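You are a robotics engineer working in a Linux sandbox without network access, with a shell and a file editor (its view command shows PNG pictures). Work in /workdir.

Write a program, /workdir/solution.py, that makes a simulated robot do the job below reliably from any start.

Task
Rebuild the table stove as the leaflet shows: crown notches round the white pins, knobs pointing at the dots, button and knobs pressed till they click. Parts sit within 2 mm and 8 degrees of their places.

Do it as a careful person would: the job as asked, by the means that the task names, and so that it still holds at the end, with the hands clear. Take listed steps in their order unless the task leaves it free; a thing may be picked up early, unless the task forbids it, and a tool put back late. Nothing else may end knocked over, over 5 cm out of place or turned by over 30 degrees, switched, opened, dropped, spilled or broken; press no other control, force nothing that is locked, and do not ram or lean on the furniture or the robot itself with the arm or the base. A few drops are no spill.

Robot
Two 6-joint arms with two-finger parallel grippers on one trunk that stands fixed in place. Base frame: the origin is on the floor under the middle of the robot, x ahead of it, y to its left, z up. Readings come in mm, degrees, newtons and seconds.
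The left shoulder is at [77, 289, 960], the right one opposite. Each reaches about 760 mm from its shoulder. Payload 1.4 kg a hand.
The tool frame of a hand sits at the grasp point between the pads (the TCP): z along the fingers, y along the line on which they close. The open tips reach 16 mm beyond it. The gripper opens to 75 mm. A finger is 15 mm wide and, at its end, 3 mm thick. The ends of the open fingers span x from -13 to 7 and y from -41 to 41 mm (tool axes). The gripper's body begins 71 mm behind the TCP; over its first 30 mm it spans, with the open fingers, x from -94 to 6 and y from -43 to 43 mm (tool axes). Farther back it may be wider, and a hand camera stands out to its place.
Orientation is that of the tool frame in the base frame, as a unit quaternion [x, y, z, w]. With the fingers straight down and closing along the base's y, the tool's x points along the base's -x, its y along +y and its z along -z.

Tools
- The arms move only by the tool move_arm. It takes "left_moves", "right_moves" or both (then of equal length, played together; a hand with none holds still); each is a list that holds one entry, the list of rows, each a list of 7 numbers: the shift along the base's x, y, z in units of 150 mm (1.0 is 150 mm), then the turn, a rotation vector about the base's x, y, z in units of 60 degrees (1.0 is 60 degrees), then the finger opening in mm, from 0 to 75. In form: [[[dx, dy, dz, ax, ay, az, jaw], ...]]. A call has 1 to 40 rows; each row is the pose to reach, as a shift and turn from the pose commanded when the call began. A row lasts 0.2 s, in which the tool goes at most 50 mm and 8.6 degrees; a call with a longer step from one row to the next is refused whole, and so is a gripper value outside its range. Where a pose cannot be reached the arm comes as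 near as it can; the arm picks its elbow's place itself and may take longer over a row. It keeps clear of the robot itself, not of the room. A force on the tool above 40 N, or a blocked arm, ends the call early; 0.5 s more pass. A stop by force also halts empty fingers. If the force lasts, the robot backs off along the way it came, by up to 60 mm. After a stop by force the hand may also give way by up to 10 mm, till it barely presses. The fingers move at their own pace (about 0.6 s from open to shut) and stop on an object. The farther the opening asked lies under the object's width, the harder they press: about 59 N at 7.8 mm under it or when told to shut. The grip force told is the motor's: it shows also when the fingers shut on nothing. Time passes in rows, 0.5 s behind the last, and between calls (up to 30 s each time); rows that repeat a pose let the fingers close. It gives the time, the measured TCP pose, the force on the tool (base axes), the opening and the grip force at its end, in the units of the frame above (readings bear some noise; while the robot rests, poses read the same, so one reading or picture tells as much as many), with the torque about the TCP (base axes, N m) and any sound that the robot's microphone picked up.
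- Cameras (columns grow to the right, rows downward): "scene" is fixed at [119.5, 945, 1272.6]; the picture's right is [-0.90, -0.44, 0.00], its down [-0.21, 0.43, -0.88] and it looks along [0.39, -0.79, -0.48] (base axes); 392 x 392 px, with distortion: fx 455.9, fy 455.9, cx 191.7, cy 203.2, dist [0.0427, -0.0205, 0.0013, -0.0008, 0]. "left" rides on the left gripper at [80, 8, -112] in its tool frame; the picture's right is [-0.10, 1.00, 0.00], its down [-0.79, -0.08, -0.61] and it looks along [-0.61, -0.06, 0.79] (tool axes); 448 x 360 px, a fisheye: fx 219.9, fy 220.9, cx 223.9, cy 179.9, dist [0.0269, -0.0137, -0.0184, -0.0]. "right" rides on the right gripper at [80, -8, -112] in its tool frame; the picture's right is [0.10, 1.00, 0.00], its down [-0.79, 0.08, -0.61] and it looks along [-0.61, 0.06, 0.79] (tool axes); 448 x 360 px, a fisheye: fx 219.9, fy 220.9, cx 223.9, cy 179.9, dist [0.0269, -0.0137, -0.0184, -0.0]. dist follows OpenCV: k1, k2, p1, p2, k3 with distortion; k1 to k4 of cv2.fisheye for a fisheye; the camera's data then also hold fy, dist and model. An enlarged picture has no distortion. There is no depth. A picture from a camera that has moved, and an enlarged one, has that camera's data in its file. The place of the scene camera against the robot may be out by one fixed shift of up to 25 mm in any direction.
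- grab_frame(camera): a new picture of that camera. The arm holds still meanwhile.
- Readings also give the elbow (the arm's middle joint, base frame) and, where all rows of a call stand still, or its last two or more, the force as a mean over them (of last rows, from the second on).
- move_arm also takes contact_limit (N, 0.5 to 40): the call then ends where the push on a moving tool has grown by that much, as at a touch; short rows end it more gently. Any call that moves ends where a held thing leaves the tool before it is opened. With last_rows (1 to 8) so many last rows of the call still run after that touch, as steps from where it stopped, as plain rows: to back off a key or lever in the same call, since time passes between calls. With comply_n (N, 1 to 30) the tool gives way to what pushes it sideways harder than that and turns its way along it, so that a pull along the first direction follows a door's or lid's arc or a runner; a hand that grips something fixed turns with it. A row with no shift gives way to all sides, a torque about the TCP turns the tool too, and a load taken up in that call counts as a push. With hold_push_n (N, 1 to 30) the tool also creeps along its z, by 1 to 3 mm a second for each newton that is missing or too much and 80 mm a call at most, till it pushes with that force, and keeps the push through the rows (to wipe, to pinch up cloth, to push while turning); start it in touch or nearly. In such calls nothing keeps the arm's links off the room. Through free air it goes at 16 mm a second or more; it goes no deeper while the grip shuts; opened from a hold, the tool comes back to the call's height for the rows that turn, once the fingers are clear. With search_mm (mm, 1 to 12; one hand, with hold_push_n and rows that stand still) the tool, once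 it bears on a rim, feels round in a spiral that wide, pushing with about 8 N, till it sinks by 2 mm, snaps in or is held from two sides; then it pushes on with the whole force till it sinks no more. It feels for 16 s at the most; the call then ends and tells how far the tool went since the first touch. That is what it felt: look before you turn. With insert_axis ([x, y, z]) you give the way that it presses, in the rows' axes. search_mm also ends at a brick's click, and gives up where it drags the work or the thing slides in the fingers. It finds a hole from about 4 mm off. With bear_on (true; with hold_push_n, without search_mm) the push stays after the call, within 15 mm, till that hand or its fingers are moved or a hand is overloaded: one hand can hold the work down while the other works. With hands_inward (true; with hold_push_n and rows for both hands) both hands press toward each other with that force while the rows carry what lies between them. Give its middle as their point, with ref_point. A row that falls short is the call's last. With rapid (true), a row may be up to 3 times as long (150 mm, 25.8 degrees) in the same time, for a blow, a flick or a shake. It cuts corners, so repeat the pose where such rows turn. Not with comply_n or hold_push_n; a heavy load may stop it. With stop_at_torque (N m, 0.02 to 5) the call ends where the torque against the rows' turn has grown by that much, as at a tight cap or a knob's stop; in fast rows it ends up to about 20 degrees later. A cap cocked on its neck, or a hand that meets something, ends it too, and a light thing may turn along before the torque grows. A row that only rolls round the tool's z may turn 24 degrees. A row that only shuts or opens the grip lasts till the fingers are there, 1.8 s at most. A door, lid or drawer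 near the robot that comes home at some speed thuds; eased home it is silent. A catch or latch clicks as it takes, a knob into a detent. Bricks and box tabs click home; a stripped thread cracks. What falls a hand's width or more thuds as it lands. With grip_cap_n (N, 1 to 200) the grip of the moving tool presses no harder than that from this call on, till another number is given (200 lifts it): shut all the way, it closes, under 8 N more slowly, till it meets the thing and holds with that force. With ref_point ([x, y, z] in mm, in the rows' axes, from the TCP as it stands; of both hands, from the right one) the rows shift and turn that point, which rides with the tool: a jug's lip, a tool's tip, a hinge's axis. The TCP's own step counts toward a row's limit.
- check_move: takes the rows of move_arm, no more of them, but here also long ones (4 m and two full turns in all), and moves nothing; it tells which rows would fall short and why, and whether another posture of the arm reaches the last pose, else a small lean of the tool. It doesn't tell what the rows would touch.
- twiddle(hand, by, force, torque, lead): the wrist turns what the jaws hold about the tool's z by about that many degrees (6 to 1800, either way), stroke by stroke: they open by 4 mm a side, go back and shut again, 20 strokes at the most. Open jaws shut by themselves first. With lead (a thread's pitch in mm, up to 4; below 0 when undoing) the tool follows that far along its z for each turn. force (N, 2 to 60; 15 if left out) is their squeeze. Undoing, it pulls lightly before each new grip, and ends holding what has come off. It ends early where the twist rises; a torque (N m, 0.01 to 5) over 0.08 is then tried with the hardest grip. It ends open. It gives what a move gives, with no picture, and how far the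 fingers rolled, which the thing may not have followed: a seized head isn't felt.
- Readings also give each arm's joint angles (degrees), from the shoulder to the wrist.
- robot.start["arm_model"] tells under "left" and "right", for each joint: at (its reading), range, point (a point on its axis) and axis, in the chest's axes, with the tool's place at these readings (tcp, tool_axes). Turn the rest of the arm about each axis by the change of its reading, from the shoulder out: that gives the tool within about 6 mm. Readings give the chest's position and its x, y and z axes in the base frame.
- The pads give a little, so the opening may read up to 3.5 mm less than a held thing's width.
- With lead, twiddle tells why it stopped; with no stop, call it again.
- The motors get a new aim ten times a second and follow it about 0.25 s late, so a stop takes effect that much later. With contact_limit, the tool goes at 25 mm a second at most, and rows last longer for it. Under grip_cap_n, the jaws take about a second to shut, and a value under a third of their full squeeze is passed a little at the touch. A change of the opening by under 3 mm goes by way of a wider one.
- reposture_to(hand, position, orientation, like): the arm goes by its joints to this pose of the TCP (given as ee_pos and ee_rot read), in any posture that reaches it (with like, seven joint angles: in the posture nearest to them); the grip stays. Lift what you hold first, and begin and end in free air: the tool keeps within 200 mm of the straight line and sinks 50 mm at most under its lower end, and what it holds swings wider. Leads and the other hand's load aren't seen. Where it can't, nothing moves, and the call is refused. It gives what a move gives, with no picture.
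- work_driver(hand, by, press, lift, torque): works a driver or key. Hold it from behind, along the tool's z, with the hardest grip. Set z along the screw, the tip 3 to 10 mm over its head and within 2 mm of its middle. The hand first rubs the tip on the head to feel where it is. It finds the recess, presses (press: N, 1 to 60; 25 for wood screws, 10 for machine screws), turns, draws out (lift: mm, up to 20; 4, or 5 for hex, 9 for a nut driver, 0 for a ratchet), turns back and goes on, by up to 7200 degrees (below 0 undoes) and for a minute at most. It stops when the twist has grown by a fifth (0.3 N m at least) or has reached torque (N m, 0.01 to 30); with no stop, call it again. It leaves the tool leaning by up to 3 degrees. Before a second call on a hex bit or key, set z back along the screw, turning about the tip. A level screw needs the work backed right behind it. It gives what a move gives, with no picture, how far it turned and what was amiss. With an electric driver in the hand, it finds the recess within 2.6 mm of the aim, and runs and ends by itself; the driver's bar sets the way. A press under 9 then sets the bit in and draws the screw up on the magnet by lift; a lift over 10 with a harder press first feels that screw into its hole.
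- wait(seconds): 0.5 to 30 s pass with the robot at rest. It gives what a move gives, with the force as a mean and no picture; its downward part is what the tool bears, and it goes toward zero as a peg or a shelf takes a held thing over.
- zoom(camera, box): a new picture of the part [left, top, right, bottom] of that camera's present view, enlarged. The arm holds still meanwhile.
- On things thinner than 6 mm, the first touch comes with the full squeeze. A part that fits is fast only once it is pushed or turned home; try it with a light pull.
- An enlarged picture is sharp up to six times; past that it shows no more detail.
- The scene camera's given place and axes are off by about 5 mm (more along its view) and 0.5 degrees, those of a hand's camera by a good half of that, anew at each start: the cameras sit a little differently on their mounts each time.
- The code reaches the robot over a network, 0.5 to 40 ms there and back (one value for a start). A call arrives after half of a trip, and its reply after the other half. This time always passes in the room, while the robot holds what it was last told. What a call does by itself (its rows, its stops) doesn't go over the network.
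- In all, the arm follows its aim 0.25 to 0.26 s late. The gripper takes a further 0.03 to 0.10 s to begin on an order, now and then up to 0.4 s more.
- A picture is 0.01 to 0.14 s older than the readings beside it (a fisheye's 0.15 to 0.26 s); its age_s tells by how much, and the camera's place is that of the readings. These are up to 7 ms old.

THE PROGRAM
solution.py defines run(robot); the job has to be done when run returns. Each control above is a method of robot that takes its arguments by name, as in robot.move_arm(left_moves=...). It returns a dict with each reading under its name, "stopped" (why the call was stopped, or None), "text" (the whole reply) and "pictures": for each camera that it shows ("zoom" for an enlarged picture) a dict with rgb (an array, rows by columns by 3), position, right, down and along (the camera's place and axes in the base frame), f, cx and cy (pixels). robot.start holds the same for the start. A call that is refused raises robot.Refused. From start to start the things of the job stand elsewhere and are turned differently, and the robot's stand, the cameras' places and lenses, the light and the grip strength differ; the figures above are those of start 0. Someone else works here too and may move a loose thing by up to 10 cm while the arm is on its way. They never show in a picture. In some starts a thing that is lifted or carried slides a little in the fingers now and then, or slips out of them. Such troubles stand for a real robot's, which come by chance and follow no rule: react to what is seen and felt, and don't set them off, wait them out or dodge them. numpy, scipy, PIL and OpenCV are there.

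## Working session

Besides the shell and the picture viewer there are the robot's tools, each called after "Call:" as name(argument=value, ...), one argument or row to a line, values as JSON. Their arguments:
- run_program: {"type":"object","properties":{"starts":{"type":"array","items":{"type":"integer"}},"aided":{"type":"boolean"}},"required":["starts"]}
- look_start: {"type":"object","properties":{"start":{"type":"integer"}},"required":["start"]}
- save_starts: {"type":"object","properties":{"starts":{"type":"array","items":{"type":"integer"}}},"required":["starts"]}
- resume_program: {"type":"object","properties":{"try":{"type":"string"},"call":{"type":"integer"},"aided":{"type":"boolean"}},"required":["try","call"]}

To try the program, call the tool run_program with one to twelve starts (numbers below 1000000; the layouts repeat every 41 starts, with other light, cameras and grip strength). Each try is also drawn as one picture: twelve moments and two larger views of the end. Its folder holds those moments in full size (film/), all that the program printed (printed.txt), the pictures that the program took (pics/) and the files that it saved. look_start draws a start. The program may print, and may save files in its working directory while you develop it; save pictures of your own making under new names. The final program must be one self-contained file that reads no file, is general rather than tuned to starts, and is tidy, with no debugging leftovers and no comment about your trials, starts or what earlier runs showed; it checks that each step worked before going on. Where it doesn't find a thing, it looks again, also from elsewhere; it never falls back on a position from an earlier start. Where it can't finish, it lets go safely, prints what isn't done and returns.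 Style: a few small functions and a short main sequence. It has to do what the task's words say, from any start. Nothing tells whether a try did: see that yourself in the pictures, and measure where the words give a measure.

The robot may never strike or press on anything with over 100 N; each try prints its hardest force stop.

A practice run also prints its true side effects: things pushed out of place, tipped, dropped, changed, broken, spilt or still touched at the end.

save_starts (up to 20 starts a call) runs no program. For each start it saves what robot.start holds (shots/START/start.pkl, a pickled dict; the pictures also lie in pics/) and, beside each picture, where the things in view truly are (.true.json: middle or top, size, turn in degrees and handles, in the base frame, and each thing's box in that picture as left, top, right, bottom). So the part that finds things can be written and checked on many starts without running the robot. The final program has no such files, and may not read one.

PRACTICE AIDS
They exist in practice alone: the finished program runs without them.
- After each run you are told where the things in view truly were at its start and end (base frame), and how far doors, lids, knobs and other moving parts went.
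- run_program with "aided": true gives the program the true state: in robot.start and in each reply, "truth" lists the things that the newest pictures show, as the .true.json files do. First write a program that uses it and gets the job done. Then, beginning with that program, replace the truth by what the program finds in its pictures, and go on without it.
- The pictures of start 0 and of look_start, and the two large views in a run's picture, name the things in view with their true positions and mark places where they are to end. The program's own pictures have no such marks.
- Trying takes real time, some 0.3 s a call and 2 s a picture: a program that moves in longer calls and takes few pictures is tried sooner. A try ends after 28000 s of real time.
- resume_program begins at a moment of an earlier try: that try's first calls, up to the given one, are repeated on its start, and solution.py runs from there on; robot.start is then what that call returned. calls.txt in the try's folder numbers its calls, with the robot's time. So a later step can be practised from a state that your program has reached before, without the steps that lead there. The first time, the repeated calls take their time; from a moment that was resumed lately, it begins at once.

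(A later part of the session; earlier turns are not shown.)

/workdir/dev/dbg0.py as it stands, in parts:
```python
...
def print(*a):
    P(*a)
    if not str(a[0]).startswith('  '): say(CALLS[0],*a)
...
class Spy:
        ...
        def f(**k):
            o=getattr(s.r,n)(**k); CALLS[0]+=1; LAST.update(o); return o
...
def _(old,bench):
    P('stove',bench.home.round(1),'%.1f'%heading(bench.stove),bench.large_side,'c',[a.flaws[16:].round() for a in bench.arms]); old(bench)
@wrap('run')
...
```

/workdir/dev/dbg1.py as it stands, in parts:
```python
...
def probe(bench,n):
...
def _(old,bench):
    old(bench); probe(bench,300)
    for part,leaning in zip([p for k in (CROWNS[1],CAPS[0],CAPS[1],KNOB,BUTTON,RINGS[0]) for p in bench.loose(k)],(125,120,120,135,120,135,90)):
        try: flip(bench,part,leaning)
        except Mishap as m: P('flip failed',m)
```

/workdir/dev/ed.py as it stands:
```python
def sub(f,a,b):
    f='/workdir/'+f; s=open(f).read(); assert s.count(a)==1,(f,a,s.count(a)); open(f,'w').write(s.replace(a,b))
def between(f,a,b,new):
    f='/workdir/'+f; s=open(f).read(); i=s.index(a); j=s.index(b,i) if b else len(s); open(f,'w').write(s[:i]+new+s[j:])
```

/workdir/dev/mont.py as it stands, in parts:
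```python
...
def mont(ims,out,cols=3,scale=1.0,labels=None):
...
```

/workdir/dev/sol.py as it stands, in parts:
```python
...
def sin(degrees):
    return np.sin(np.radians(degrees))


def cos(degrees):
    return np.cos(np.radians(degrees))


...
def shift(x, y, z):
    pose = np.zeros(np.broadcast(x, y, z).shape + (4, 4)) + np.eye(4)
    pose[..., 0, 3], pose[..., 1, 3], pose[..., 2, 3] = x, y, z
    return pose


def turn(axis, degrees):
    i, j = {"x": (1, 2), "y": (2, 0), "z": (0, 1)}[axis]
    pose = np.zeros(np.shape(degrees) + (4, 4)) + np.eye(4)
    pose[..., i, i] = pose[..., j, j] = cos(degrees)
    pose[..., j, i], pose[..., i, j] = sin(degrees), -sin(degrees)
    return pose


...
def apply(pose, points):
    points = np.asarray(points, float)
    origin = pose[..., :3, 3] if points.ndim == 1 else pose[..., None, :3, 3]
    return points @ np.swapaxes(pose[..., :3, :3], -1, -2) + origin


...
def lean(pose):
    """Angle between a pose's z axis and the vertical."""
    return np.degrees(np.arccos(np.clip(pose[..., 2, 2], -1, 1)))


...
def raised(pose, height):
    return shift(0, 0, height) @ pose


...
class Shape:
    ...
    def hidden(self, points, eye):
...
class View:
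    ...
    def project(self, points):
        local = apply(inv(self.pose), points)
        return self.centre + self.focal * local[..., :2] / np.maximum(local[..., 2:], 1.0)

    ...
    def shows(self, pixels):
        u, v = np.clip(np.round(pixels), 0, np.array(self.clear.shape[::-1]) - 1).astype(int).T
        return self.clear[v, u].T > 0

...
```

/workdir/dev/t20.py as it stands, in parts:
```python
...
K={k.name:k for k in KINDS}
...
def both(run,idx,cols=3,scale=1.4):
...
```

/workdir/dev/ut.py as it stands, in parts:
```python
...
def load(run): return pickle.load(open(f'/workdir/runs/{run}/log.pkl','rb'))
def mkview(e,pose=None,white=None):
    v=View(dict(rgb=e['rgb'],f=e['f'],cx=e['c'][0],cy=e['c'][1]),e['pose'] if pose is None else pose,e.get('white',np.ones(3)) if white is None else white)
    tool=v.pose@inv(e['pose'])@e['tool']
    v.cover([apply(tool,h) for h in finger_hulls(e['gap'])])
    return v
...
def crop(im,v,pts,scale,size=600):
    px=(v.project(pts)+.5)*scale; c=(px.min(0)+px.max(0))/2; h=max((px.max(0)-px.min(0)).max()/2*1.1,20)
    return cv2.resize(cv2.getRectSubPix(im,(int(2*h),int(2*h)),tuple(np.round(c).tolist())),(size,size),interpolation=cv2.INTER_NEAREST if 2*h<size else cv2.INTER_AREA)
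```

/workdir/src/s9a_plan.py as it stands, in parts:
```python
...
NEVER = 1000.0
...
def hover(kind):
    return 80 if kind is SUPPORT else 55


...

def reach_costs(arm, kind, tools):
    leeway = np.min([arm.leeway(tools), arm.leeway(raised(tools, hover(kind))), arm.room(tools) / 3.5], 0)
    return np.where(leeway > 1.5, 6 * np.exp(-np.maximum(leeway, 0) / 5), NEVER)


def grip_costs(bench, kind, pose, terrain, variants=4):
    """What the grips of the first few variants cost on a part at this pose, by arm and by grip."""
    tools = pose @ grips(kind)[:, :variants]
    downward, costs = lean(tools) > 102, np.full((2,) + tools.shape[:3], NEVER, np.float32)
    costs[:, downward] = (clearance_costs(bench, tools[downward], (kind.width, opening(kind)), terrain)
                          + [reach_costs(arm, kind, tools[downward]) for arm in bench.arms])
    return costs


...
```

```bash
cd /workdir/dev; python3 - <<'E'
from ed import *
between('src/s9a_plan.py','def reach_costs','def grip_costs','''def reach_costs(arm, kind, tools):
    leeway, room = np.minimum(arm.leeway(tools), arm.leeway(raised(tools, hover(kind)))), arm.room(tools)
    return np.where((leeway > 1.5) & (room > -9), 6 * np.exp(-np.maximum(leeway, 0) / 5) + 15 * np.exp(-room / 8), NEVER)


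''')
sub('dev/dbg1.py','old(bench); probe(bench,300)','old(bench)')
E
./build.sh dev/dbg0.py; python3 t17.py 5 15 8; ./build.sh dev/dbg0.py dev/dbg1.py
```

```text
5 crow:L15/1 crow:R30/3 ring:L10/0 ring:L5/0 cap:L5/29 cap:L19/3 supp:L0/0 supp:L10/0 butt:R0/3>L0/0 knob:L0/0 knob:L0/0 8s
15 crow:L20/1 crow:R5/0 ring:R35/3 ring:R40/2 cap:L17/7 cap:R19/4 supp:L5/0 supp:L5/0 knob:L0/1 butt:R0/0 knob:R5/0 5s
8 crow:R15/1 crow:R5/3>L0/0 ring:L10/0 ring:R5/3>L5/0 cap:R30/1 cap:R5/4>L0/1 supp:L10/0 supp:L10/0 knob:R10/0 butt:R14/0 knob:R19/4>L5/0 14s
```

Call:
run_program(
  starts=[5,10,12,16],
  aided=true,
)

```text
start 5: the program ran to its end; ended at 828 s after 447 calls; force stops 0; side effects: none; picture: runs/020_start5/film.png
truly, at the start (base frame, mm): table stove middle [384.0, 242.0, 784.0], turned -90.0 degrees; large burner crown middle [481.0, -1.0, 761.0], turned -82.0 degrees; large flame ring middle [420.0, -100.0, 753.0], turned -1.0 degrees; large stove cap middle [212.0, 145.0, 746.0], turned -91.0 degrees; stove pan support middle [435.0, 601.0, 771.0], turned -180.0 degrees; small burner crown middle [493.0, -197.0, 761.0], turned -144.0 degrees; small flame ring middle [379.0, 16.0, 753.0], turned -22.0 degrees; small stove cap middle [205.0, -109.0, 747.0], turned -13.0 degrees; stove pan support middle [245.0, 548.0, 775.0], turned -96.0 degrees; stove knob middle [300.0, -31.0, 758.0], turned 59.0 degrees; stove knob middle [261.0, -92.0, 758.0], turned 168.0 degrees; spark button middle [335.0, -252.0, 748.0], turned 15.0 degrees; burner board middle [361.0, -92.0, 747.0], turned -92.0 degrees; support board middle [347.0, 546.0, 744.0], turned -97.0 degrees; stove leaflet middle [656.0, 220.0, 873.0], turned -87.0 degrees
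truly, at the end (base frame, mm): table stove middle [384.0, 242.0, 784.0], turned -90.0 degrees; large burner crown middle [402.0, 329.0, 817.0], turned -90.0 degrees; large flame ring middle [403.0, 329.0, 830.0], turned 141.0 degrees; large stove cap middle [212.0, 145.0, 746.0], turned -91.0 degrees; stove pan support middle [435.0, 601.0, 771.0], turned -180.0 degrees; small burner crown middle [402.0, 153.0, 817.0], turned -90.0 degrees; small flame ring middle [402.0, 153.0, 830.0], turned -10.0 degrees; small stove cap middle [402.0, 153.0, 836.0], turned 58.0 degrees; stove pan support middle [245.0, 548.0, 775.0], turned -96.0 degrees; stove knob middle [300.0, -31.0, 758.0], turned 59.0 degrees; stove knob middle [263.0, -98.0, 758.0], turned 171.0 degrees; spark button middle [335.0, -252.0, 748.0], turned 15.0 degrees; support board middle [347.0, 546.0, 744.0], turned -97.0 degrees; burner board middle [361.0, -92.0, 747.0], turned -92.0 degrees
162 Trying again: the part slipped out of the fingers
334 Trying again: the small cap is not where it lay
370 Trying again: the large cap is not where it lay
376 Trying again: the large cap is not where it lay
382 Trying again: the large cap is not where it lay
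388 Trying again: the large cap is not where it lay
396 Trying again: the large cap is not where it lay
402 Trying again: the large cap is not where it lay
408 Trying again: the large cap is not where it lay
414 Trying again: the large cap is not where it lay
420 Trying again: the large cap is not where it lay
426 Trying again: the large cap is not where it lay
432 Trying again: the large cap is not where it lay
438 Trying again: the large cap is not where it lay
440 Trying again: no grip was found for the large cap
442 Trying again: no grip was found for the large cap
444 Trying again: no grip was found for the large cap
446 Trying again: no grip was found for the large cap
447 Not done: large cap, pan support, pan support, knob, button, knob
447 END calls 447 pics 129 real 1384 cpu 150

start 10: the program ran to its end; ended at 997 s after 571 calls; force stops 0; side effects: none; picture: runs/020_start10/film.png
truly, at the start (base frame, mm): table stove middle [463.0, 177.0, 784.0], turned -87.0 degrees; large flame ring middle [656.0, -283.0, 745.0], turned -172.0 degrees; large stove cap middle [367.0, -167.0, 754.0], turned -147.0 degrees; stove pan support middle [548.0, 551.0, 771.0], turned 98.0 degrees; small burner crown middle [585.0, -241.0, 761.0], turned 16.0 degrees; small flame ring middle [295.0, -69.0, 745.0], turned -130.0 degrees; small stove cap middle [347.0, -289.0, 746.0], turned -13.0 degrees; stove pan support middle [342.0, 471.0, 775.0], turned -94.0 degrees; stove knob middle [411.0, -73.0, 758.0], turned -170.0 degrees; stove knob middle [282.0, -185.0, 750.0], turned 165.0 degrees; spark button middle [426.0, -232.0, 756.0], turned 101.0 degrees; burner board middle [460.0, -145.0, 747.0], turned -90.0 degrees; support board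 middle [460.0, 480.0, 744.0], turned -90.0 degrees
truly, at the end (base frame, mm): table stove middle [463.0, 177.0, 784.0], turned -87.0 degrees; large burner crown middle [475.0, 266.0, 817.0], turned -87.0 degrees; large flame ring middle [475.0, 266.0, 830.0], turned -141.0 degrees; large stove cap middle [475.0, 266.0, 836.0], turned -152.0 degrees; stove pan support middle [476.0, 265.0, 829.0], turned 3.0 degrees; small burner crown middle [486.0, 90.0, 817.0], turned -86.0 degrees; small flame ring middle [487.0, 90.0, 830.0], turned -6.0 degrees; small stove cap middle [487.0, 90.0, 836.0], turned -30.0 degrees; stove pan support middle [486.0, 89.0, 829.0], turned -177.0 degrees; stove knob middle [361.0, 259.0, 813.0], turned -88.0 degrees; stove knob middle [371.0, 83.0, 813.0], turned -86.0 degrees; spark button middle [366.0, 171.0, 811.0], turned 105.0 degrees; support board middle [460.0, 480.0, 744.0], turned -90.0 degrees; burner board middle [460.0, -145.0, 747.0], turned -90.0 degrees
571 The stove is rebuilt.
571 END calls 571 pics 147 real 1765 cpu 148

start 12: the program ran to its end; ended at 1204 s after 745 calls; force stops 0; side effects: none; picture: runs/020_start12/film.png
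truly, at the start (base frame, mm): table stove middle [431.0, 132.0, 784.0], turned -93.0 degrees; large burner crown middle [510.0, -123.0, 761.0], turned 60.0 degrees; large flame ring middle [614.0, -190.0, 745.0], turned 66.0 degrees; large stove cap middle [250.0, -191.0, 747.0], turned 13.0 degrees; stove pan support middle [603.0, 468.0, 771.0], turned 150.0 degrees; small burner crown middle [494.0, -348.0, 753.0], turned 164.0 degrees; small flame ring middle [628.0, -355.0, 745.0], turned 117.0 degrees; small stove cap middle [249.0, -5.0, 746.0], turned -79.0 degrees; stove pan support middle [395.0, 494.0, 775.0], turned 107.0 degrees; stove knob middle [275.0, -88.0, 758.0], turned -74.0 degrees; stove knob middle [337.0, -218.0, 758.0], turned -58.0 degrees; spark button middle [279.0, -291.0, 756.0], turned -155.0 degrees; burner board middle [410.0, -195.0, 747.0], turned -90.0 degrees
truly, at the end (base frame, mm): table stove middle [432.0, 132.0, 784.0], turned -93.0 degrees; large burner crown middle [454.0, 219.0, 817.0], turned -93.0 degrees; large flame ring middle [454.0, 219.0, 830.0], turned -42.0 degrees; large stove cap middle [454.0, 219.0, 836.0], turned 171.0 degrees; stove pan support middle [445.0, 44.0, 829.0], turned 87.0 degrees; small burner crown middle [444.0, 43.0, 817.0], turned -93.0 degrees; small flame ring middle [444.0, 44.0, 830.0], turned 174.0 degrees; small stove cap middle [444.0, 43.0, 836.0], turned -112.0 degrees; stove pan support middle [455.0, 219.0, 829.0], turned -3.0 degrees; stove knob middle [339.0, 225.0, 813.0], turned -93.0 degrees; stove knob middle [330.0, 49.0, 813.0], turned -93.0 degrees; spark button middle [335.0, 137.0, 811.0], turned -177.0 degrees; support board middle [430.0, 445.0, 744.0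], turned -89.0 degrees; burner board middle [410.0, -195.0, 747.0], turned -90.0 degrees
371 Trying again: the fingers missed the small cap
681 Trying again: the button doesn't go in
745 The stove is rebuilt.
745 END calls 745 pics 164 real 2514 cpu 161

start 16: the program ran to its end; ended at 1035 s after 593 calls; force stops 0; side effects: none; picture: runs/020_start16/film.png
truly, at the start (base frame, mm): table stove middle [486.0, 122.0, 784.0], turned -87.0 degrees; large burner crown middle [588.0, -119.0, 761.0], turned 81.0 degrees; large flame ring middle [431.0, -332.0, 745.0], turned -40.0 degrees; large stove cap middle [295.0, -16.0, 746.0], turned -36.0 degrees; stove pan support middle [582.0, 476.0, 771.0], turned 44.0 degrees; small burner crown middle [550.0, -382.0, 753.0], turned 128.0 degrees; small flame ring middle [506.0, -148.0, 753.0], turned 147.0 degrees; small stove cap middle [286.0, -227.0, 746.0], turned -39.0 degrees; stove pan support middle [374.0, 489.0, 771.0], turned -4.0 degrees; stove knob middle [318.0, -128.0, 758.0], turned -27.0 degrees; stove knob middle [392.0, -161.0, 758.0], turned 80.0 degrees; spark button middle [338.0, -350.0, 748.0], turned -113.0 degrees; support board middle [454.0, 414.0, 744.0], turned -89.0 degrees; burner board middle [460.0, -195.0, 747.0], turned -90.0 degrees
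truly, at the end (base frame, mm): table stove middle [486.0, 122.0, 784.0], turned -87.0 degrees; large burner crown middle [500.0, 211.0, 817.0], turned -88.0 degrees; large flame ring middle [501.0, 211.0, 830.0], turned -77.0 degrees; large stove cap middle [501.0, 212.0, 836.0], turned -44.0 degrees; stove pan support middle [501.0, 211.0, 829.0], turned 3.0 degrees; small burner crown middle [508.0, 34.0, 817.0], turned -87.0 degrees; small flame ring middle [509.0, 34.0, 830.0], turned 110.0 degrees; small stove cap middle [510.0, 33.0, 842.0], turned -104.0 degrees; stove pan support middle [508.0, 35.0, 829.0], turned -87.0 degrees; stove knob middle [385.0, 205.0, 813.0], turned -86.0 degrees; stove knob middle [394.0, 29.0, 813.0], turned -87.0 degrees; spark button middle [389.0, 117.0, 811.0], turned 19.0 degrees; support board middle [454.0, 414.0, 744.0], turned -89.0 degrees; burner board middle [459.0, -194.0, 747.0], turned -90.0 degrees
329 Trying again: the fingers missed the small cap
369 Trying again: the part slipped out of the fingers
593 The stove is rebuilt.
593 END calls 593 pics 161 real 1800 cpu 158
```

```bash
cd /workdir; grep -v "stove 0\.\| move " runs/020_start16/all.txt | sed -n '/FLIP small crown/,/LEG seat pan/p' | cut -c1-150 | grep -v measure_held | head -150
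```

```text
(no output)
```

```bash
cd /workdir; awk '$1>=325 && $1<=400' runs/020_start5/all.txt | cut -c1-220 | head -60; cat dev/t20.py
```

```text
 325  618   v97 stove 0.70 [ 0.4  0.5 -0.  -1.3  0.4  0.2]
 325  618   seated? large flame ring [0.04 0.   0.27 0.24 0.41]
 325  618 LEG seat small cap left cost 2.4 tilt 10 off 0 [ 207. -113.  742.] -> [403. 154. 831.]
 327  624   v99 measure_loose 0.67 [-0.6 -2.3  0.  -1.9  0.6  5.8]
 332  630   v100 measure_loose 0.28 [ 0.4  2.1 -0.   1.4  0.3 -2.3]
 334  632 Trying again: the small cap is not where it lay
 336  636 v101 [ 204. -113.  740.] small cap 0.76 [ 206. -114.  746.] tilt 2
 336  636 LEG seat small cap left cost 5.6 tilt 25 off 0 [ 206. -114.  746.] -> [403. 154. 831.]
 338  639   v103 measure_loose 0.75 [ 0.2  1.6  0.  -2.8  0.9  1.1]
 341  643   v104 measure_loose 0.76 [ 0.  -0.   0.   0.3  0.4 -0. ]
 345  648   lower short -1.8 [-1.4  1.1] F [-0.1 -0.8 -0.5]
 347  650   lower short 2.6 [-0.7 -0.5] F [-1.1  2.5  3.5]
 349  653   gap 40.7 off [-0.  -0.7 -0.4  0.9  0.7 -2.7]
 351  657   v105 measure_held 0.87 [-0.3 -0.7  0.   0.5 -0.7 -0.9]
 352  657   v106 stove 0.86 [-0.3  0.4  0.  -2.7 -0.6 -0.3]
 356  661   v107 measure_held 0.90 [-0.2 -0.6  0.   0.1 -0.  -0. ]
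 357  661   v108 stove 0.89 [-0.4  0.6  0.1 -3.6 -0.2 -0.9]
 361  667   insert True calls 1 [-0.6 -2.4 -0.4] F [-0.2  1.3  2.6]
 362  668   press True calls 1 [-0.5 -2.2 -0.2] F [-0.4  0.3  0.4]
 365  671   v109 misplacement 0.84 [-0.2 -1.  -0.   0.5 -0.7  0. ]
 366  671   v110 stove 0.88 [-0.3  0.3 -0.1 -2.9 -1.5 -0.2]
 366  671   seated? small cap [0.07 0.   0.42 0.17 0.35]
 366  671 LEG seat large cap left cost 26.6 tilt 5 off 0 [214. 144. 741.] -> [401. 330. 831.]
 368  676   v112 measure_loose 0.26 [-0.5 -0.2 -0.  -6.2  1.4 -1. ]
 370  678 Trying again: the large cap is not where it lay
 372  682 v113 [214. 144. 740.] large cap 0.74 [212. 143. 739.] tilt 0
 372  682 LEG seat large cap left cost 31.5 tilt 5 off 5 [212. 143. 739.] -> [401. 330. 831.]
 374  687   v115 measure_loose 0.12 [ 0.4  0.3  0.  -3.7  2.6 -0.7]
 376  690 Trying again: the large cap is not where it lay
 378  693 v116 [212. 143. 740.] large cap 0.75 [211. 143. 738.] tilt 0
 378  693 LEG seat large cap left cost 36.1 tilt 5 off 5 [211. 143. 738.] -> [401. 330. 831.]
 380  697   v118 measure_loose 0.13 [ 0.4  0.2 -0.  -3.6  2.6 -0.1]
 382  700 Trying again: the large cap is not where it lay
 384  704 v119 [211. 143. 740.] large cap 0.74 [212. 143. 739.] tilt 0
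 384  704 LEG seat large cap left cost 38.1 tilt 5 off 0 [212. 143. 739.] -> [401. 330. 831.]
 386  709   v121 measure_loose 0.21 [ 0.4  0.1 -0.  -5.1  2.3  1.8]
 388  712 Trying again: the large cap is not where it lay
 390  716 v122 [212. 143. 740.] large cap 0.73 [211. 143. 739.] tilt 0
 390  716 LEG seat large cap left cost 33.1 tilt 0 off 0 [211. 143. 739.] -> [401. 330. 831.]
 392  721   v124 measure_loose 0.40 [ 0.4  0.2 -0.  -4.4  2.8  0.9]
 394  724   v125 measure_loose 0.03 [ 0.  -0.1  0.   1.5  0.3  1.1]
 396  726 Trying again: the large cap is not where it lay
 398  731 v126 [207. 145. 740.] large cap 0.73 [212. 143. 739.] tilt 0
 398  731 LEG seat large cap left cost 43.8 tilt 5 off 5 [212. 143. 739.] -> [401. 330. 831.]
 400  736   v128 measure_loose 0.21 [ 0.4  0.3 -0.  -4.5  2.4  1.4]
from ut import *
K={k.name:k for k in KINDS}
def show(run,idx,scale=4,size=620,cols=2,raw=True):
    L=load(run); ims=[]
    for i in idx:
        e=L[i]; v=mkview(e); f=[f for f in e['fits'] if f[0]!='stove'][-1]; sh=K[f[0]].shape
        pts=apply(f[1],sh.points)
        if raw: ims.append(crop(cv2.resize(v.rgb[...,::-1],None,fx=scale,fy=scale,interpolation=cv2.INTER_CUBIC),v,pts,scale,size))
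        ims.append(crop(draw(v,sh,f[1],scale),v,pts,scale,size))
    mont(ims,'/workdir/v/m.png',cols)
if __name__=='__main__': show(sys.argv[1],list(map(int,sys.argv[2:])),cols=4,size=450)
def both(run,idx,cols=3,scale=1.4):
    L=load(run); ims=[]
    for i in idx:
        e=L[i]; v=mkview(e); im=cv2.resize(v.rgb[...,::-1],None,fx=scale,fy=scale,interpolation=cv2.INTER_CUBIC)
        for f in e['fits']:
            if f[0]=='stove':
                sh=Assembly([(STOVE_SHAPES[e['large']],np.eye(4))]+[(K[n].shape,p) for n,p in e['built']],e['seat'][:3,3],130); im=draw(v,sh,f[1],scale,(0,255,0),im)
            else: im=draw(v,K[f[0]].shape,f[1],scale,im=im)
        ims.append(im)
    mont(ims,'/workdir/v/m.png',cols,1,[str(i) for i in idx])
```

```bash
cd /workdir; grep -v "stove 0\.\| move \|measure_held" runs/020_start16/all.txt | awk '$1>=60' | grep -n "small cap\|FLIP\|Trying\|gap" | cut -c1-150 | head -70; cd dev; python3 -c "
from t20 import *
both('020_start5',[100,112,113,115,124,125])"
```

```text
6:  89  245 v39 [ 286. -222.  740.] small cap 0.84 [ 287. -226.  738.] tilt 0
15: 102  276 no flip for small cap
19: 102  276 FLIP large flame ring 90 [ 360. -214.  791.]
22: 114  305   gap 42.2 off [-0.   0.2  0.1  0.3  0.2 -0.1]
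28: 139  342   gap 46.4 off [ 0.1  0.2 -0.1 -0.5  0.7  1.1]
36: 168  379   gap 56.6 off [-0.  -0.1 -0.   0.2  0.6  0.5]
40: 187  411   gap 56.5 off [ 0.1 -0.2 -0.   0.4  0.3  0.4]
48: 219  457   gap 31.6 off [-0.1 -0.  -0.   0.4 -0.6  0.5]
56: 249  495   gap 41.6 off [-0.3  0.   0.2 -0.6 -1.1 -0.6]
61: 271  532   gap 40.8 off [-0.1 -0.  -0.2  0.6  0.2  0.5]
65: 295  579   gap 42.0 off [ 0.1  0.  -0.   0.3 -0.4  0.4]
70: 312  596 LEG seat small cap right cost 5.6 tilt 35 off 0 [ 287. -226.  738.] -> [514.  34. 831.]
74: 329  624 Trying again: the fingers missed the small cap
75: 331  628 v102 [ 286. -226.  740.] small cap 0.90 [ 286. -225.  738.] tilt 12
76: 331  628 LEG seat small cap right cost 8.3 tilt 27 off 5 [ 286. -225.  738.] -> [514.  34. 831.]
78: 333  631 LEG stop small cap right cost 7.3 tilt 5 off 0 [ 288. -227.  740.] -> [320. 100. 740.]
81: 343  649   gap 40.7 off [-0.1 -0.1  0.  -0.5 -0.1  0.5]
82: 351  663 LEG seat small cap left cost 4.0 tilt 30 off 0 [321. 100. 740.] -> [514.  34. 831.]
85: 366  691   gap 40.7 off [ 0.1 -0.2 -0.1 -0.1  0.1  0.3]
86: 369  695 Trying again: the part slipped out of the fingers
88: 379  715 scan 3 views ['small cap']
89: 381  718 v117 [284. 106. 740.] small cap 0.93 [286. 105. 736.] tilt 0
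90: 381  718 LEG seat small cap left cost 4.4 tilt 25 off 0 [286. 105. 736.] -> [514.  34. 831.]
92: 384  728 LEG seat small cap left cost 6.8 tilt 27 off 5 [285.  99. 737.] -> [514.  34. 831.]
94: 387  735 LEG seat small cap left cost 4.5 tilt 25 off 0 [287. 101. 736.] -> [514.  34. 831.]
98: 400  755   gap 40.4 off [-0.4 -0.2  0.1  0.6 -1.9 -2.4]
102: 418  776   seated? small cap [0.07 0.   0.71 0.11 0.3 ]
106: 430  798   gap 50.7 off [-0.2  0.1  0.2 -0.2  0.3  0.2]
113: 456  835   gap 5.6 off [-0.1  0.3  0.1 -0.6 -0.4 -0.3]
120: 482  872   gap 5.4 off [-0.1 -0.   0.1 -0.   0.  -0.2]
128: 512  917   gap 28.8 off [ 0.  -0.  -0.1  0.3  0.8  0.8]
136: 544  962   gap 16.8 off [ 0.2 -0.1  0.1  0.  -0.5  0.6]
144: 575 1008   gap 26.9 off [ 0.2 -0.2  0.   0.6  1.  -1.1]
```

View /workdir/v/m.png

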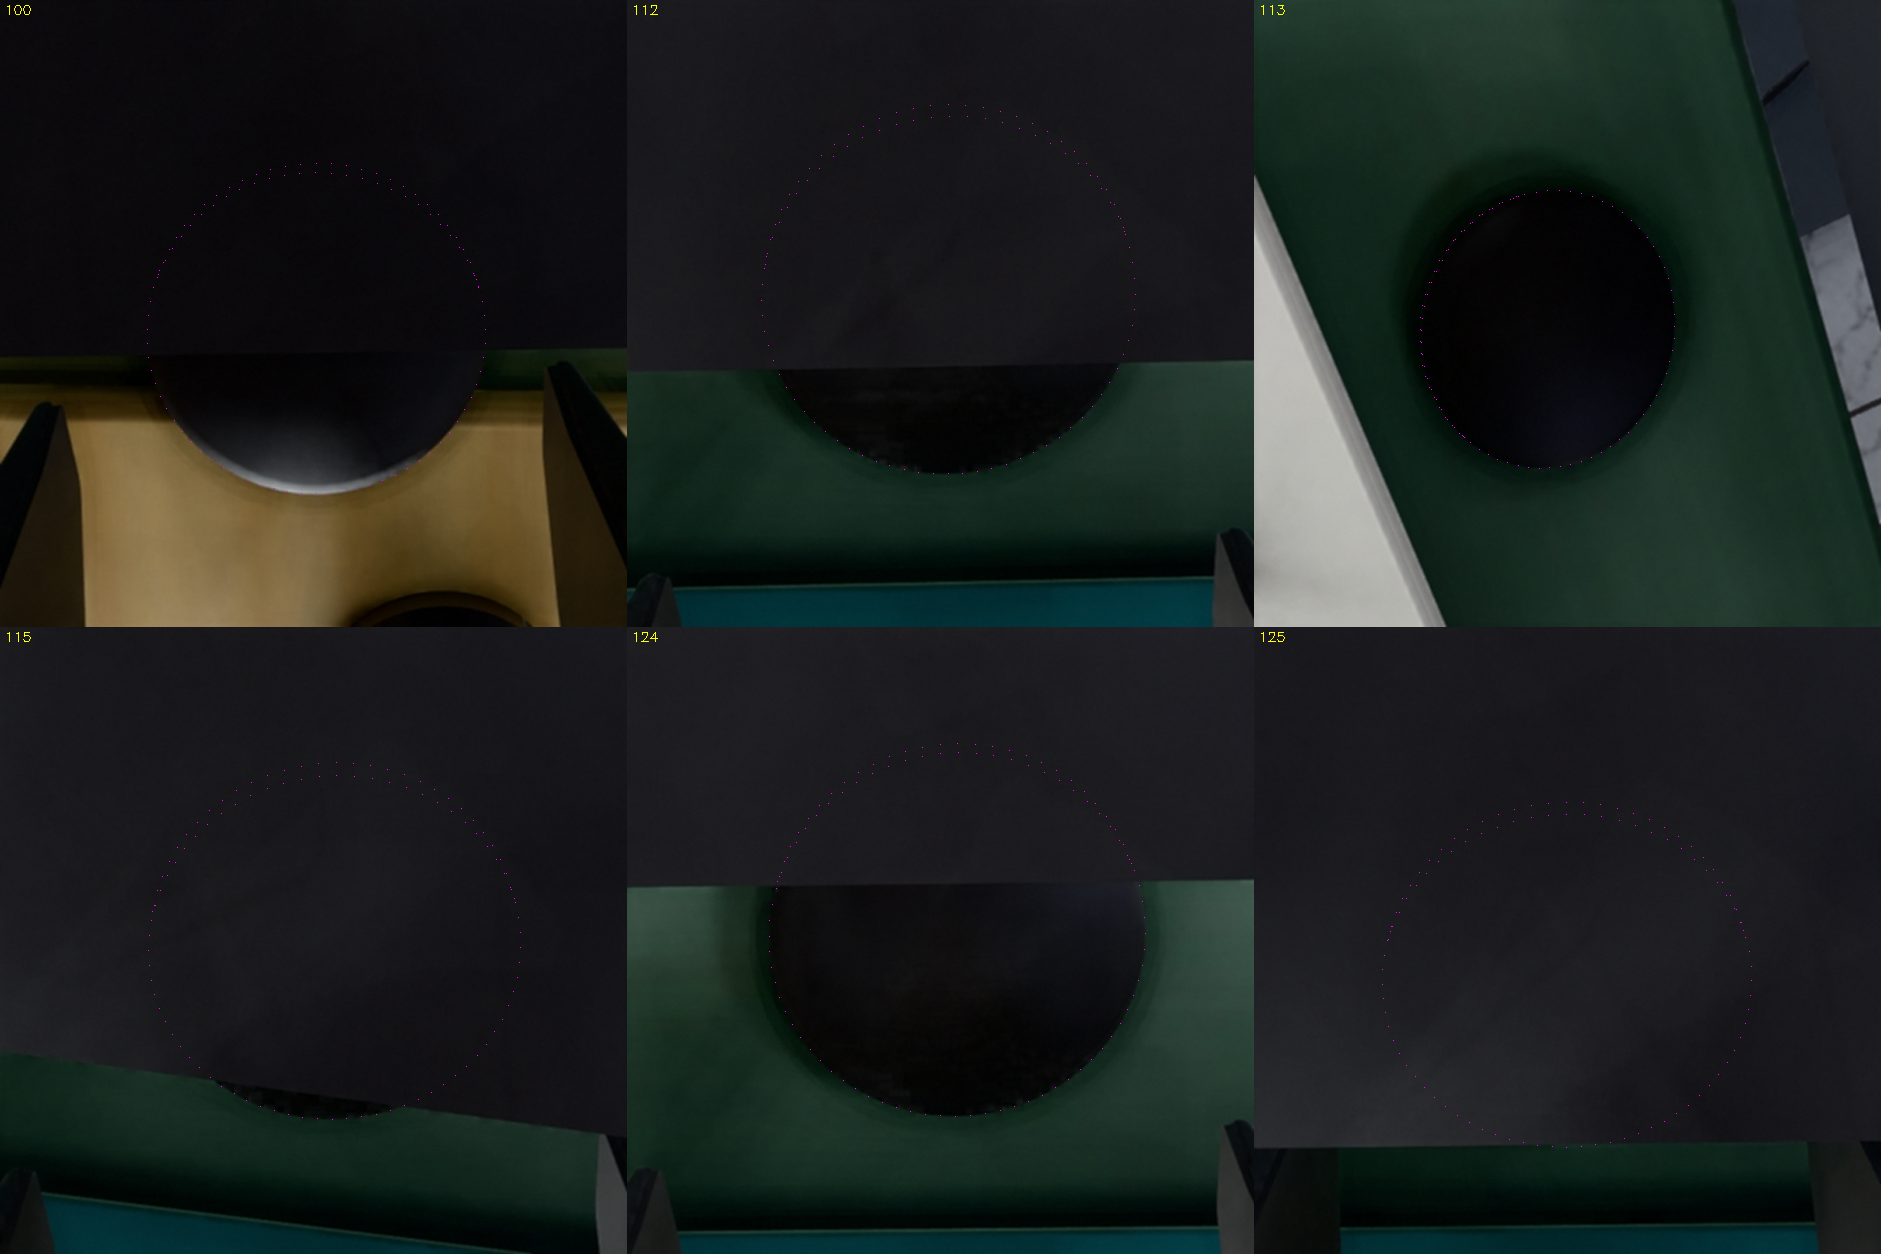

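```bash
cd /workdir; awk '$1>=312 && $1<=418' runs/020_start16/all.txt | cut -c1-200 | grep -v "stove 0"; cd dev; python3 -c "
from t20 import *
L=load('020_start16')
idx=[i for i,e in enumerate(L) if e['kind']=='look' and 312<=e['call']<=418 and [f for f in e['fits'] if f[0]!='stove']]
print(idx)
ims=[]
for i in idx:
    e=L[i]; v=mkview(e); f=[f for f in e['fits'] if f[0]!='stove'][-1]; pts=apply(f[1],K[f[0]].shape.points)
    ims.append(crop(cv2.resize((255*(v.rgb[...,::-1]/255.)**.55).astype(np.uint8),None,fx=2,fy=2,interpolation=cv2.INTER_CUBIC),v,pts,2,300))
mont(ims,'/workdir/v/m.png',6,1,[str(i) for i in idx])
"
```

```text
 312  596   seated? large flame ring [0.01 0.   0.33 0.12 0.43]
 312  596 LEG seat small cap right cost 5.6 tilt 35 off 0 [ 287. -226.  738.] -> [514.  34. 831.]
 316  607   v100 measure_loose 0.98 [-0.3 -0.2 -0.  -0.5 -0.1  1.3]
 321  613   v101 measure_loose 0.97 [-0.   0.   0.   0.1 -0.1  0.7]
 327  621   lower short 3.7 [-1.2  1.1] F [ 1.8 -1.3  6.3]
 329  624 Trying again: the fingers missed the small cap
 331  628 v102 [ 286. -226.  740.] small cap 0.90 [ 286. -225.  738.] tilt 12
 331  628 LEG seat small cap right cost 8.3 tilt 27 off 5 [ 286. -225.  738.] -> [514.  34. 831.]
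 333  631   v104 measure_loose 0.84 [-10.9  -5.8   0.    2.3  -1.7   1.9]
 333  631 LEG stop small cap right cost 7.3 tilt 5 off 0 [ 288. -227.  740.] -> [320. 100. 740.]
 335  637   v106 measure_loose 0.80 [-0.1  0.2  0.  -2.4 -0.   0.3]
 337  640   v107 measure_loose 0.76 [-0.   0.   0.  -0.1 -0.  -0.1]
 343  649   gap 40.7 off [-0.1 -0.1  0.  -0.5 -0.1  0.5]
 345  654   v108 measure_held 0.95 [-0.2 -0.  -0.   0.8 -0.3 -0.2]
 351  663 LEG seat small cap left cost 4.0 tilt 30 off 0 [321. 100. 740.] -> [514.  34. 831.]
 356  677   v110 measure_loose 0.89 [ 0.1 -0.  -0.  -4.1  1.   1.5]
 360  682   v111 measure_loose 0.91 [-0.  -0.   0.   0.  -0.9  0.2]
 366  691   gap 40.7 off [ 0.1 -0.2 -0.1 -0.1  0.1  0.3]
 367  692   move raised the part slipped out of the fingers z 849.8 gap 0.0 stopped in row 7 (left hand): the held thing left the tool; the commanded pose is now the measured one
 369  695 Trying again: the part slipped out of the fingers
 371  699 v112 [335.  82. 740.] nothing
 379  715 scan 3 views ['small cap']
 381  718 v117 [284. 106. 740.] small cap 0.93 [286. 105. 736.] tilt 0
 381  718 LEG seat small cap left cost 4.4 tilt 25 off 0 [286. 105. 736.] -> [514.  34. 831.]
 384  728   v119 measure_loose 0.97 [-9.7  4.6  0.  -0.6 -5.4  1.1]
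 384  728 LEG seat small cap left cost 6.8 tilt 27 off 5 [285.  99. 737.] -> [514.  34. 831.]
 387  735   v121 measure_loose 0.88 [ 9.2 -4.4  0.   1.9  1.5 -0.3]
 387  735 LEG seat small cap left cost 4.5 tilt 25 off 0 [287. 101. 736.] -> [514.  34. 831.]
 390  742   v123 measure_loose 0.98 [ 0.4 -0.3 -0.  -1.8 -0.1  0.7]
 394  747   v124 measure_loose 0.96 [-0.1  0.   0.   1.1  0.5 -0.2]
 398  752   lower short 2.1 [0.1 0.2] F [ 1.8 -2.8  6.4]
 400  755   gap 40.4 off [-0.4 -0.2  0.1  0.6 -1.9 -2.4]
 403  763   v125 measure_held 0.97 [ 0.   0.1  0.  -0.5  0.6 -0.9]
 408  767   v127 measure_held 0.98 [-0.   0.   0.  -0.   0.  -0.1]
 413  773   insert True calls 1 [-0.3 -0.8 -0.5] F [ 0.1 -0.2  1.9]
 414  774   press True calls 1 [ 0.1 -0.6 -0.4] F [-2.7  1.1  1. ]
 417  776   v129 misplacement 0.98 [-0.9 -0.1 -0.  -0.8  0.5  1.3]
 418  776   seated? small cap [0.07 0.   0.71 0.11 0.3 ]
 418  776 LEG seat large cap left cost 2.2 tilt 5 off 0 [300. -15. 739.] -> [506. 210. 831.]
[100, 101, 102, 104, 106, 107, 108, 110, 111, 117, 119, 121, 123, 124, 125, 127, 129]
```

View /workdir/v/m.png

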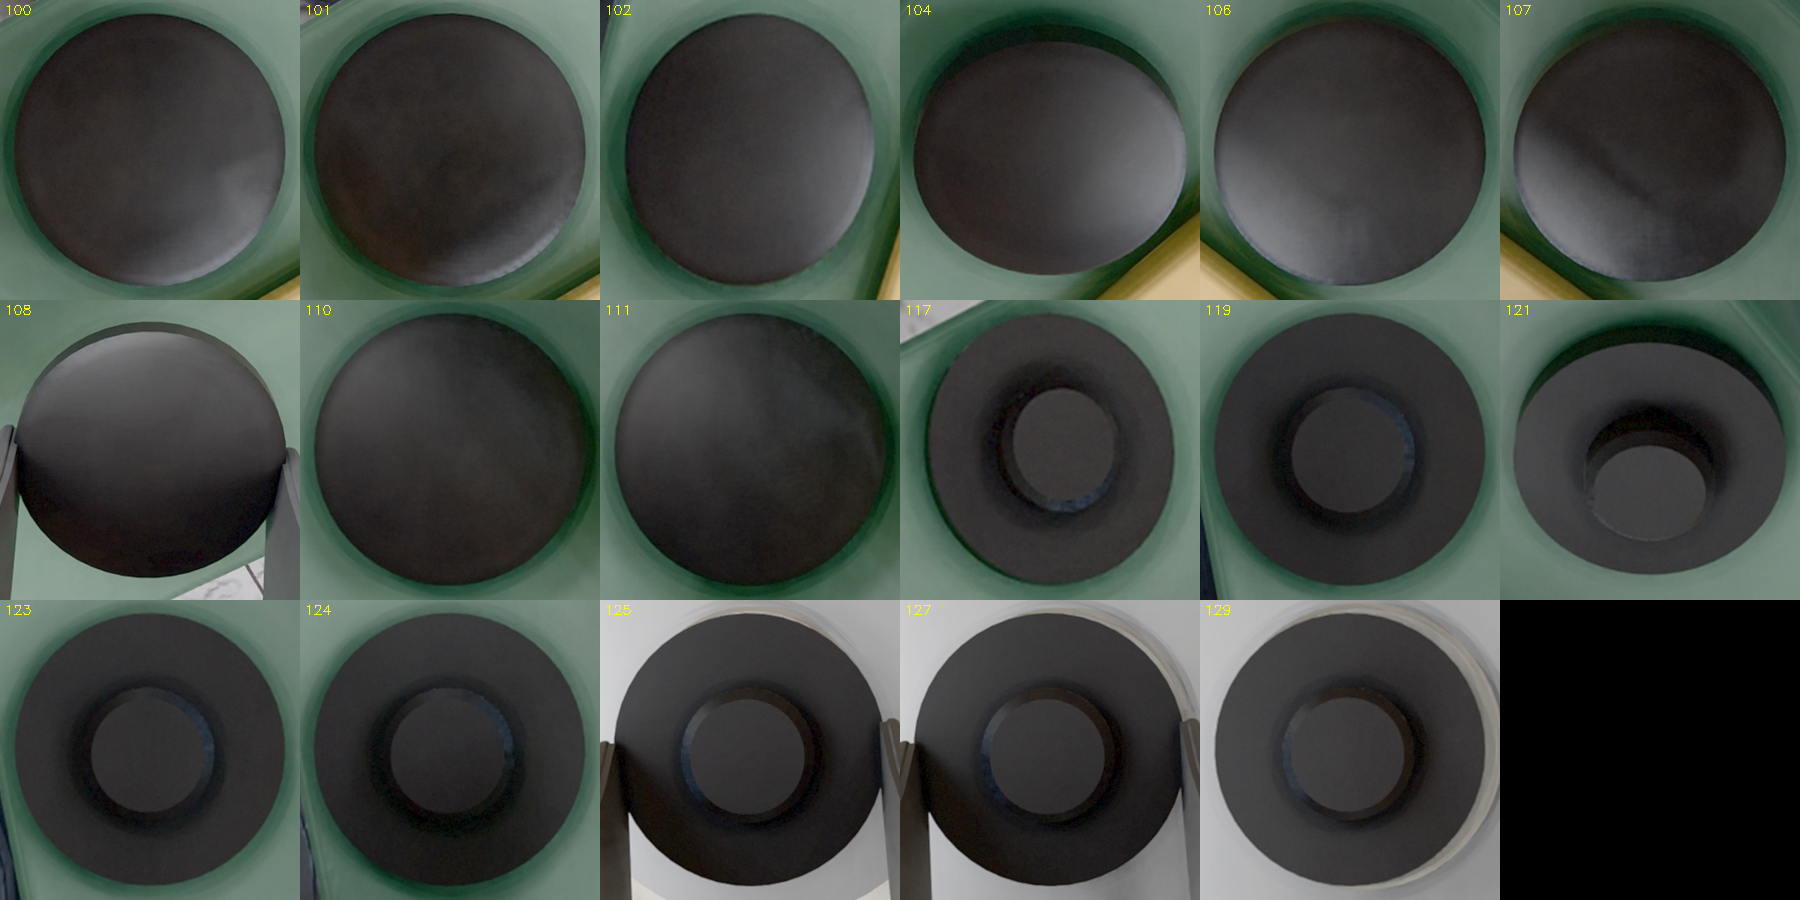

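```bash
cd /workdir; for s in 5 10 12 16; do echo == $s; grep -E "FLIP|no flip|flip failed|LEG turn|Trying|tilt (1[0-9][0-9]|[4-9][0-9])$" runs/020_start$s/all.txt | cut -c1-130 | grep -v "large cap is not\|no grip"; done; cat dev/t13.py | head -20
```

```text
== 5
 105  279 no flip for small crown
 105  279 no flip for large cap
 105  279 no flip for small cap
 105  279 no flip for knob
 105  279 no flip for knob
 105  279 no flip for button
 105  279 FLIP large flame ring 90 [ 320. -134.  791.]
 126  326 v48 [ 320. -139.  748.] large flame ring 0.64 [ 317. -135.  769.] tilt 90
 162  391 Trying again: the part slipped out of the fingers
 270  529 LEG turn large flame ring right cost 13.8 tilt 65 off 0 [ 317. -135.  769.] -> [ 420. -160.  757.]
 334  632 Trying again: the small cap is not where it lay
== 10
 104  291 no flip for small crown
 104  291 no flip for large cap
 104  291 no flip for small cap
 104  291 no flip for knob
 104  291 no flip for knob
 104  291 no flip for button
 104  291 FLIP large flame ring 90 [ 520. -194.  791.]
 126  339 v47 [ 520. -200.  748.] large flame ring 0.83 [ 527. -195.  766.] tilt 90
 268  547 LEG turn large flame ring right cost 13.6 tilt 45 off 0 [ 527. -195.  766.] -> [ 400. -299.  747.]
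== 12
 107  284 no flip for small crown
 107  284 no flip for large cap
 107  284 no flip for small cap
 107  284 no flip for knob
 107  284 no flip for knob
 107  284 no flip for button
 107  284 FLIP large flame ring 90 [ 380. -174.  791.]
 132  339 v50 [ 380. -180.  748.] large flame ring 0.72 [ 398. -187.  767.] tilt 90
 217  459 LEG turn large flame ring left cost 14.0 tilt 60 off 0 [ 398. -187.  767.] -> [340. 281. 809.]
 371  687 Trying again: the fingers missed the small cap
 681 1111 Trying again: the button doesn't go in
== 16
 102  276 no flip for small crown
 102  276 no flip for large cap
 102  276 no flip for small cap
 102  276 no flip for knob
 102  276 no flip for knob
 102  276 no flip for button
 102  276 FLIP large flame ring 90 [ 360. -214.  791.]
 124  321 v49 [ 361. -220.  748.] large flame ring 0.66 [ 365. -226.  768.] tilt 90
 236  474 LEG turn large flame ring right cost 14.2 tilt 60 off 0 [ 365. -226.  768.] -> [ 400. -260.  758.]
 329  624 Trying again: the fingers missed the small cap
 369  695 Trying again: the part slipped out of the fingers
from ut import *
NAMES={k.name:k for k in KINDS}
def kind_of(n): return NAMES[n.replace('burner ','').replace('stove ','').replace('spark ','')]
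es=[e for r in ('012_start1','012_start27','012_start14','012_start26') for e in load(r) if e['kind']=='look' and e['tag'] and e['tag'][0]=='close']
def attitudes(kind):
    tilts=[(0,1),(8,6)] if kind is SUPPORT else [(0,1),(11,6),(21,11),(31,15)]+[(90,24)]*(kind in (KNOB,BUTTON))
    spins=np.arange(0,90,7.5) if kind is SUPPORT else [0]
    poses=np.array([turn('z',d)@turn('y',t)@turn('z',y-d) for t,n in tilts for d in np.arange(n)*360/n for y in spins])
    return shift(0,0,744-apply(poses,kind.shape.points)[...,2].min(1))@poses
def locate(v,kind,c,play,top=10,verbose=False):
    sh=kind.shape; A=attitudes(kind); m=apply(A,sh.middle)
    P=shift(c[0]-m[:,0],c[1]-m[:,1],0)@A
    R=search(v,sh,P,play); up=[p for p in R if lean(p)<1][:1]
    fs=[close_in(v,sh,p,(6,6,8,6,6,4)) for p in R[:top]]+[close_in(v,sh,p,(.5,.5,8,6,6,4)) for p in up]
    if verbose: print('   ',np.array([f.score for f in fs]))
    f=max(fs,key=lambda f:f.score); m=0
    if len(sh.marks):
        p,m=spun(v,sh,f.pose); f=refine(v,sh,p,(5,4,3,2,2),(5,)*6)
    return f,m
if __name__=='__main__':
```

```bash
cd /workdir/dev; ls ../runs | tr '\n' ' '; cat > t44.py <<'E'
from t20 import *
import os
def data():
    if os.path.exists('caps.pkl'): return pickle.load(open('caps.pkl','rb'))
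    out=[]
    for r in sorted(glob.glob('../runs/01[78]_*')+glob.glob('../runs/02*')):
        r=r.split('/')[-1]
        try: L=load(r)
        except Exception: continue
        for i,e in enumerate(L):
            if e['kind']=='look':
                f=[f for f in e['fits'] if 'cap' in f[0]]
                if f and f[-1][2]>0.5: e.pop('state',0); out.append((r,i,e,f[-1]))
    pickle.dump(out,open('caps.pkl','wb')); return out
def spigot(view,kind,pose):
    """pose: upright hypothesis"""
    rim=kind.width/2; s=rim-11.1; flipped=pose@shift(0,0,15.5)@turn('y',180)
    eye=apply(inv(flipped),view.eye); res=[]
    a=np.arange(0,360,10.)
    def ring(r,z): return np.c_[r*cos(a),r*sin(a),z+0*a]
    def tone(p):
        px=view.project(apply(flipped,p)).astype(np.float32)
        return np.log(cv2.remap(view.tones.mean(2),px[None],None,cv2.INTER_LINEAR)[0]+3)
    foot=ring(s+1,5.45); vis=~kind.shape.hidden(foot,eye)&view.shows(view.project(apply(flipped,foot)))
    d=(tone(ring(s-3,0))+tone(ring(s+7,5.5)))/2-tone(foot)
    return np.median(d[vis]),np.percentile(d[vis],25),np.exp(tone(foot).mean())-3
if __name__=='__main__':
    Dc=data(); R=[]
    for r,i,e,f in Dc:
        if lean(f[1])>100: print('inv',r,i); continue
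        v=mkview(e); R.append((spigot(v,K[f[0]],f[1]),r,i,e['tag'],f[0]))
    R.sort(key=lambda x:-x[0][0]); print(len(R))
    for x in R[:16]: print(np.array(x[0]),*x[1:])
    print(np.percentile([x[0][0] for x in R],[0,5,50,90]),np.percentile([x[0][2] for x in R],[0,5,25,50,90]))
E
python3 t44.py
```

```text
002_start1 003_start11 004_start8 006_start26 007_start26 008_start1 008_start27 009_start26 009_start8 010_start8 011_start19 011_start26 012_start1 012_start14 012_start26 012_start27 013_start26 014_start26 015_start4 015_start9 016_start4 017_start0 017_start1 017_start18 017_start19 017_start26 017_start27 017_start4 017_start9 018_start0 018_start1 018_start18 018_start27 018_start3 018_start9 019_start10 019_start12 019_start16 019_start2 020_start10 020_start12 020_start16 020_start5 323
[1.34 0.64 8.43] 017_start19 149 measure_held small cap
[1.22 0.63 8.54] 020_start16 121 measure_loose small cap
[ 1.18  0.14 44.66] 017_start18 309 close_up large cap
[ 1.16  0.16 46.55] 017_start18 297 close_up large cap
[ 1.07  0.15 52.26] 017_start18 384 close_up large cap
[ 1.07  0.16 52.41] 017_start18 346 close_up large cap
[ 1.06  0.16 57.77] 017_start18 334 close_up large cap
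[ 1.06  0.15 49.97] 017_start18 359 close_up large cap
[ 1.06  0.16 53.87] 017_start18 321 close_up large cap
[ 1.05  0.16 51.43] 017_start18 372 close_up large cap
[ 1.04  0.14 56.16] 017_start18 397 close_up large cap
[0.97 0.77 4.96] 020_start16 117 close_up small cap
[0.83 0.55 2.58] 020_start16 124 measure_loose small cap
[0.81 0.63 3.49] 020_start16 123 measure_loose small cap
[0.8  0.51 3.67] 020_start16 119 measure_loose small cap
[0.75 0.48 5.74] 020_start16 129 misplacement small cap
[-0.13 -0.06  0.03  0.23] [ 2.04  3.81  8.66 16.73 47.57]
```

```bash
cd /workdir/dev; cat > t45.py <<'E'
from t44 import *
Dc=data(); R=[]
for r,i,e,f in Dc:
    v=mkview(e); R.append((spigot(v,K[f[0]],f[1]),r,i,e,f,v))
R=[x for x in R if not (x[1]=='017_start18' and x[2]>310)]
R.sort(key=lambda x:-x[0][1]); ims=[];lab=[]
for s,r,i,e,f,v in R[:24]:
    ims.append(crop(cv2.resize((255*(v.rgb[...,::-1]/255.)**.55).astype(np.uint8),None,fx=2,fy=2,interpolation=cv2.INTER_CUBIC),v,apply(f[1],K[f[0]].shape.points),2,220)); lab.append('%s %d %.2f %.2f'%(r.replace('start',''),i,s[0],s[1]))
mont(ims,'/workdir/v/m.png',8,1,lab)
E
python3 t45.py
```

```text
(no output)
```

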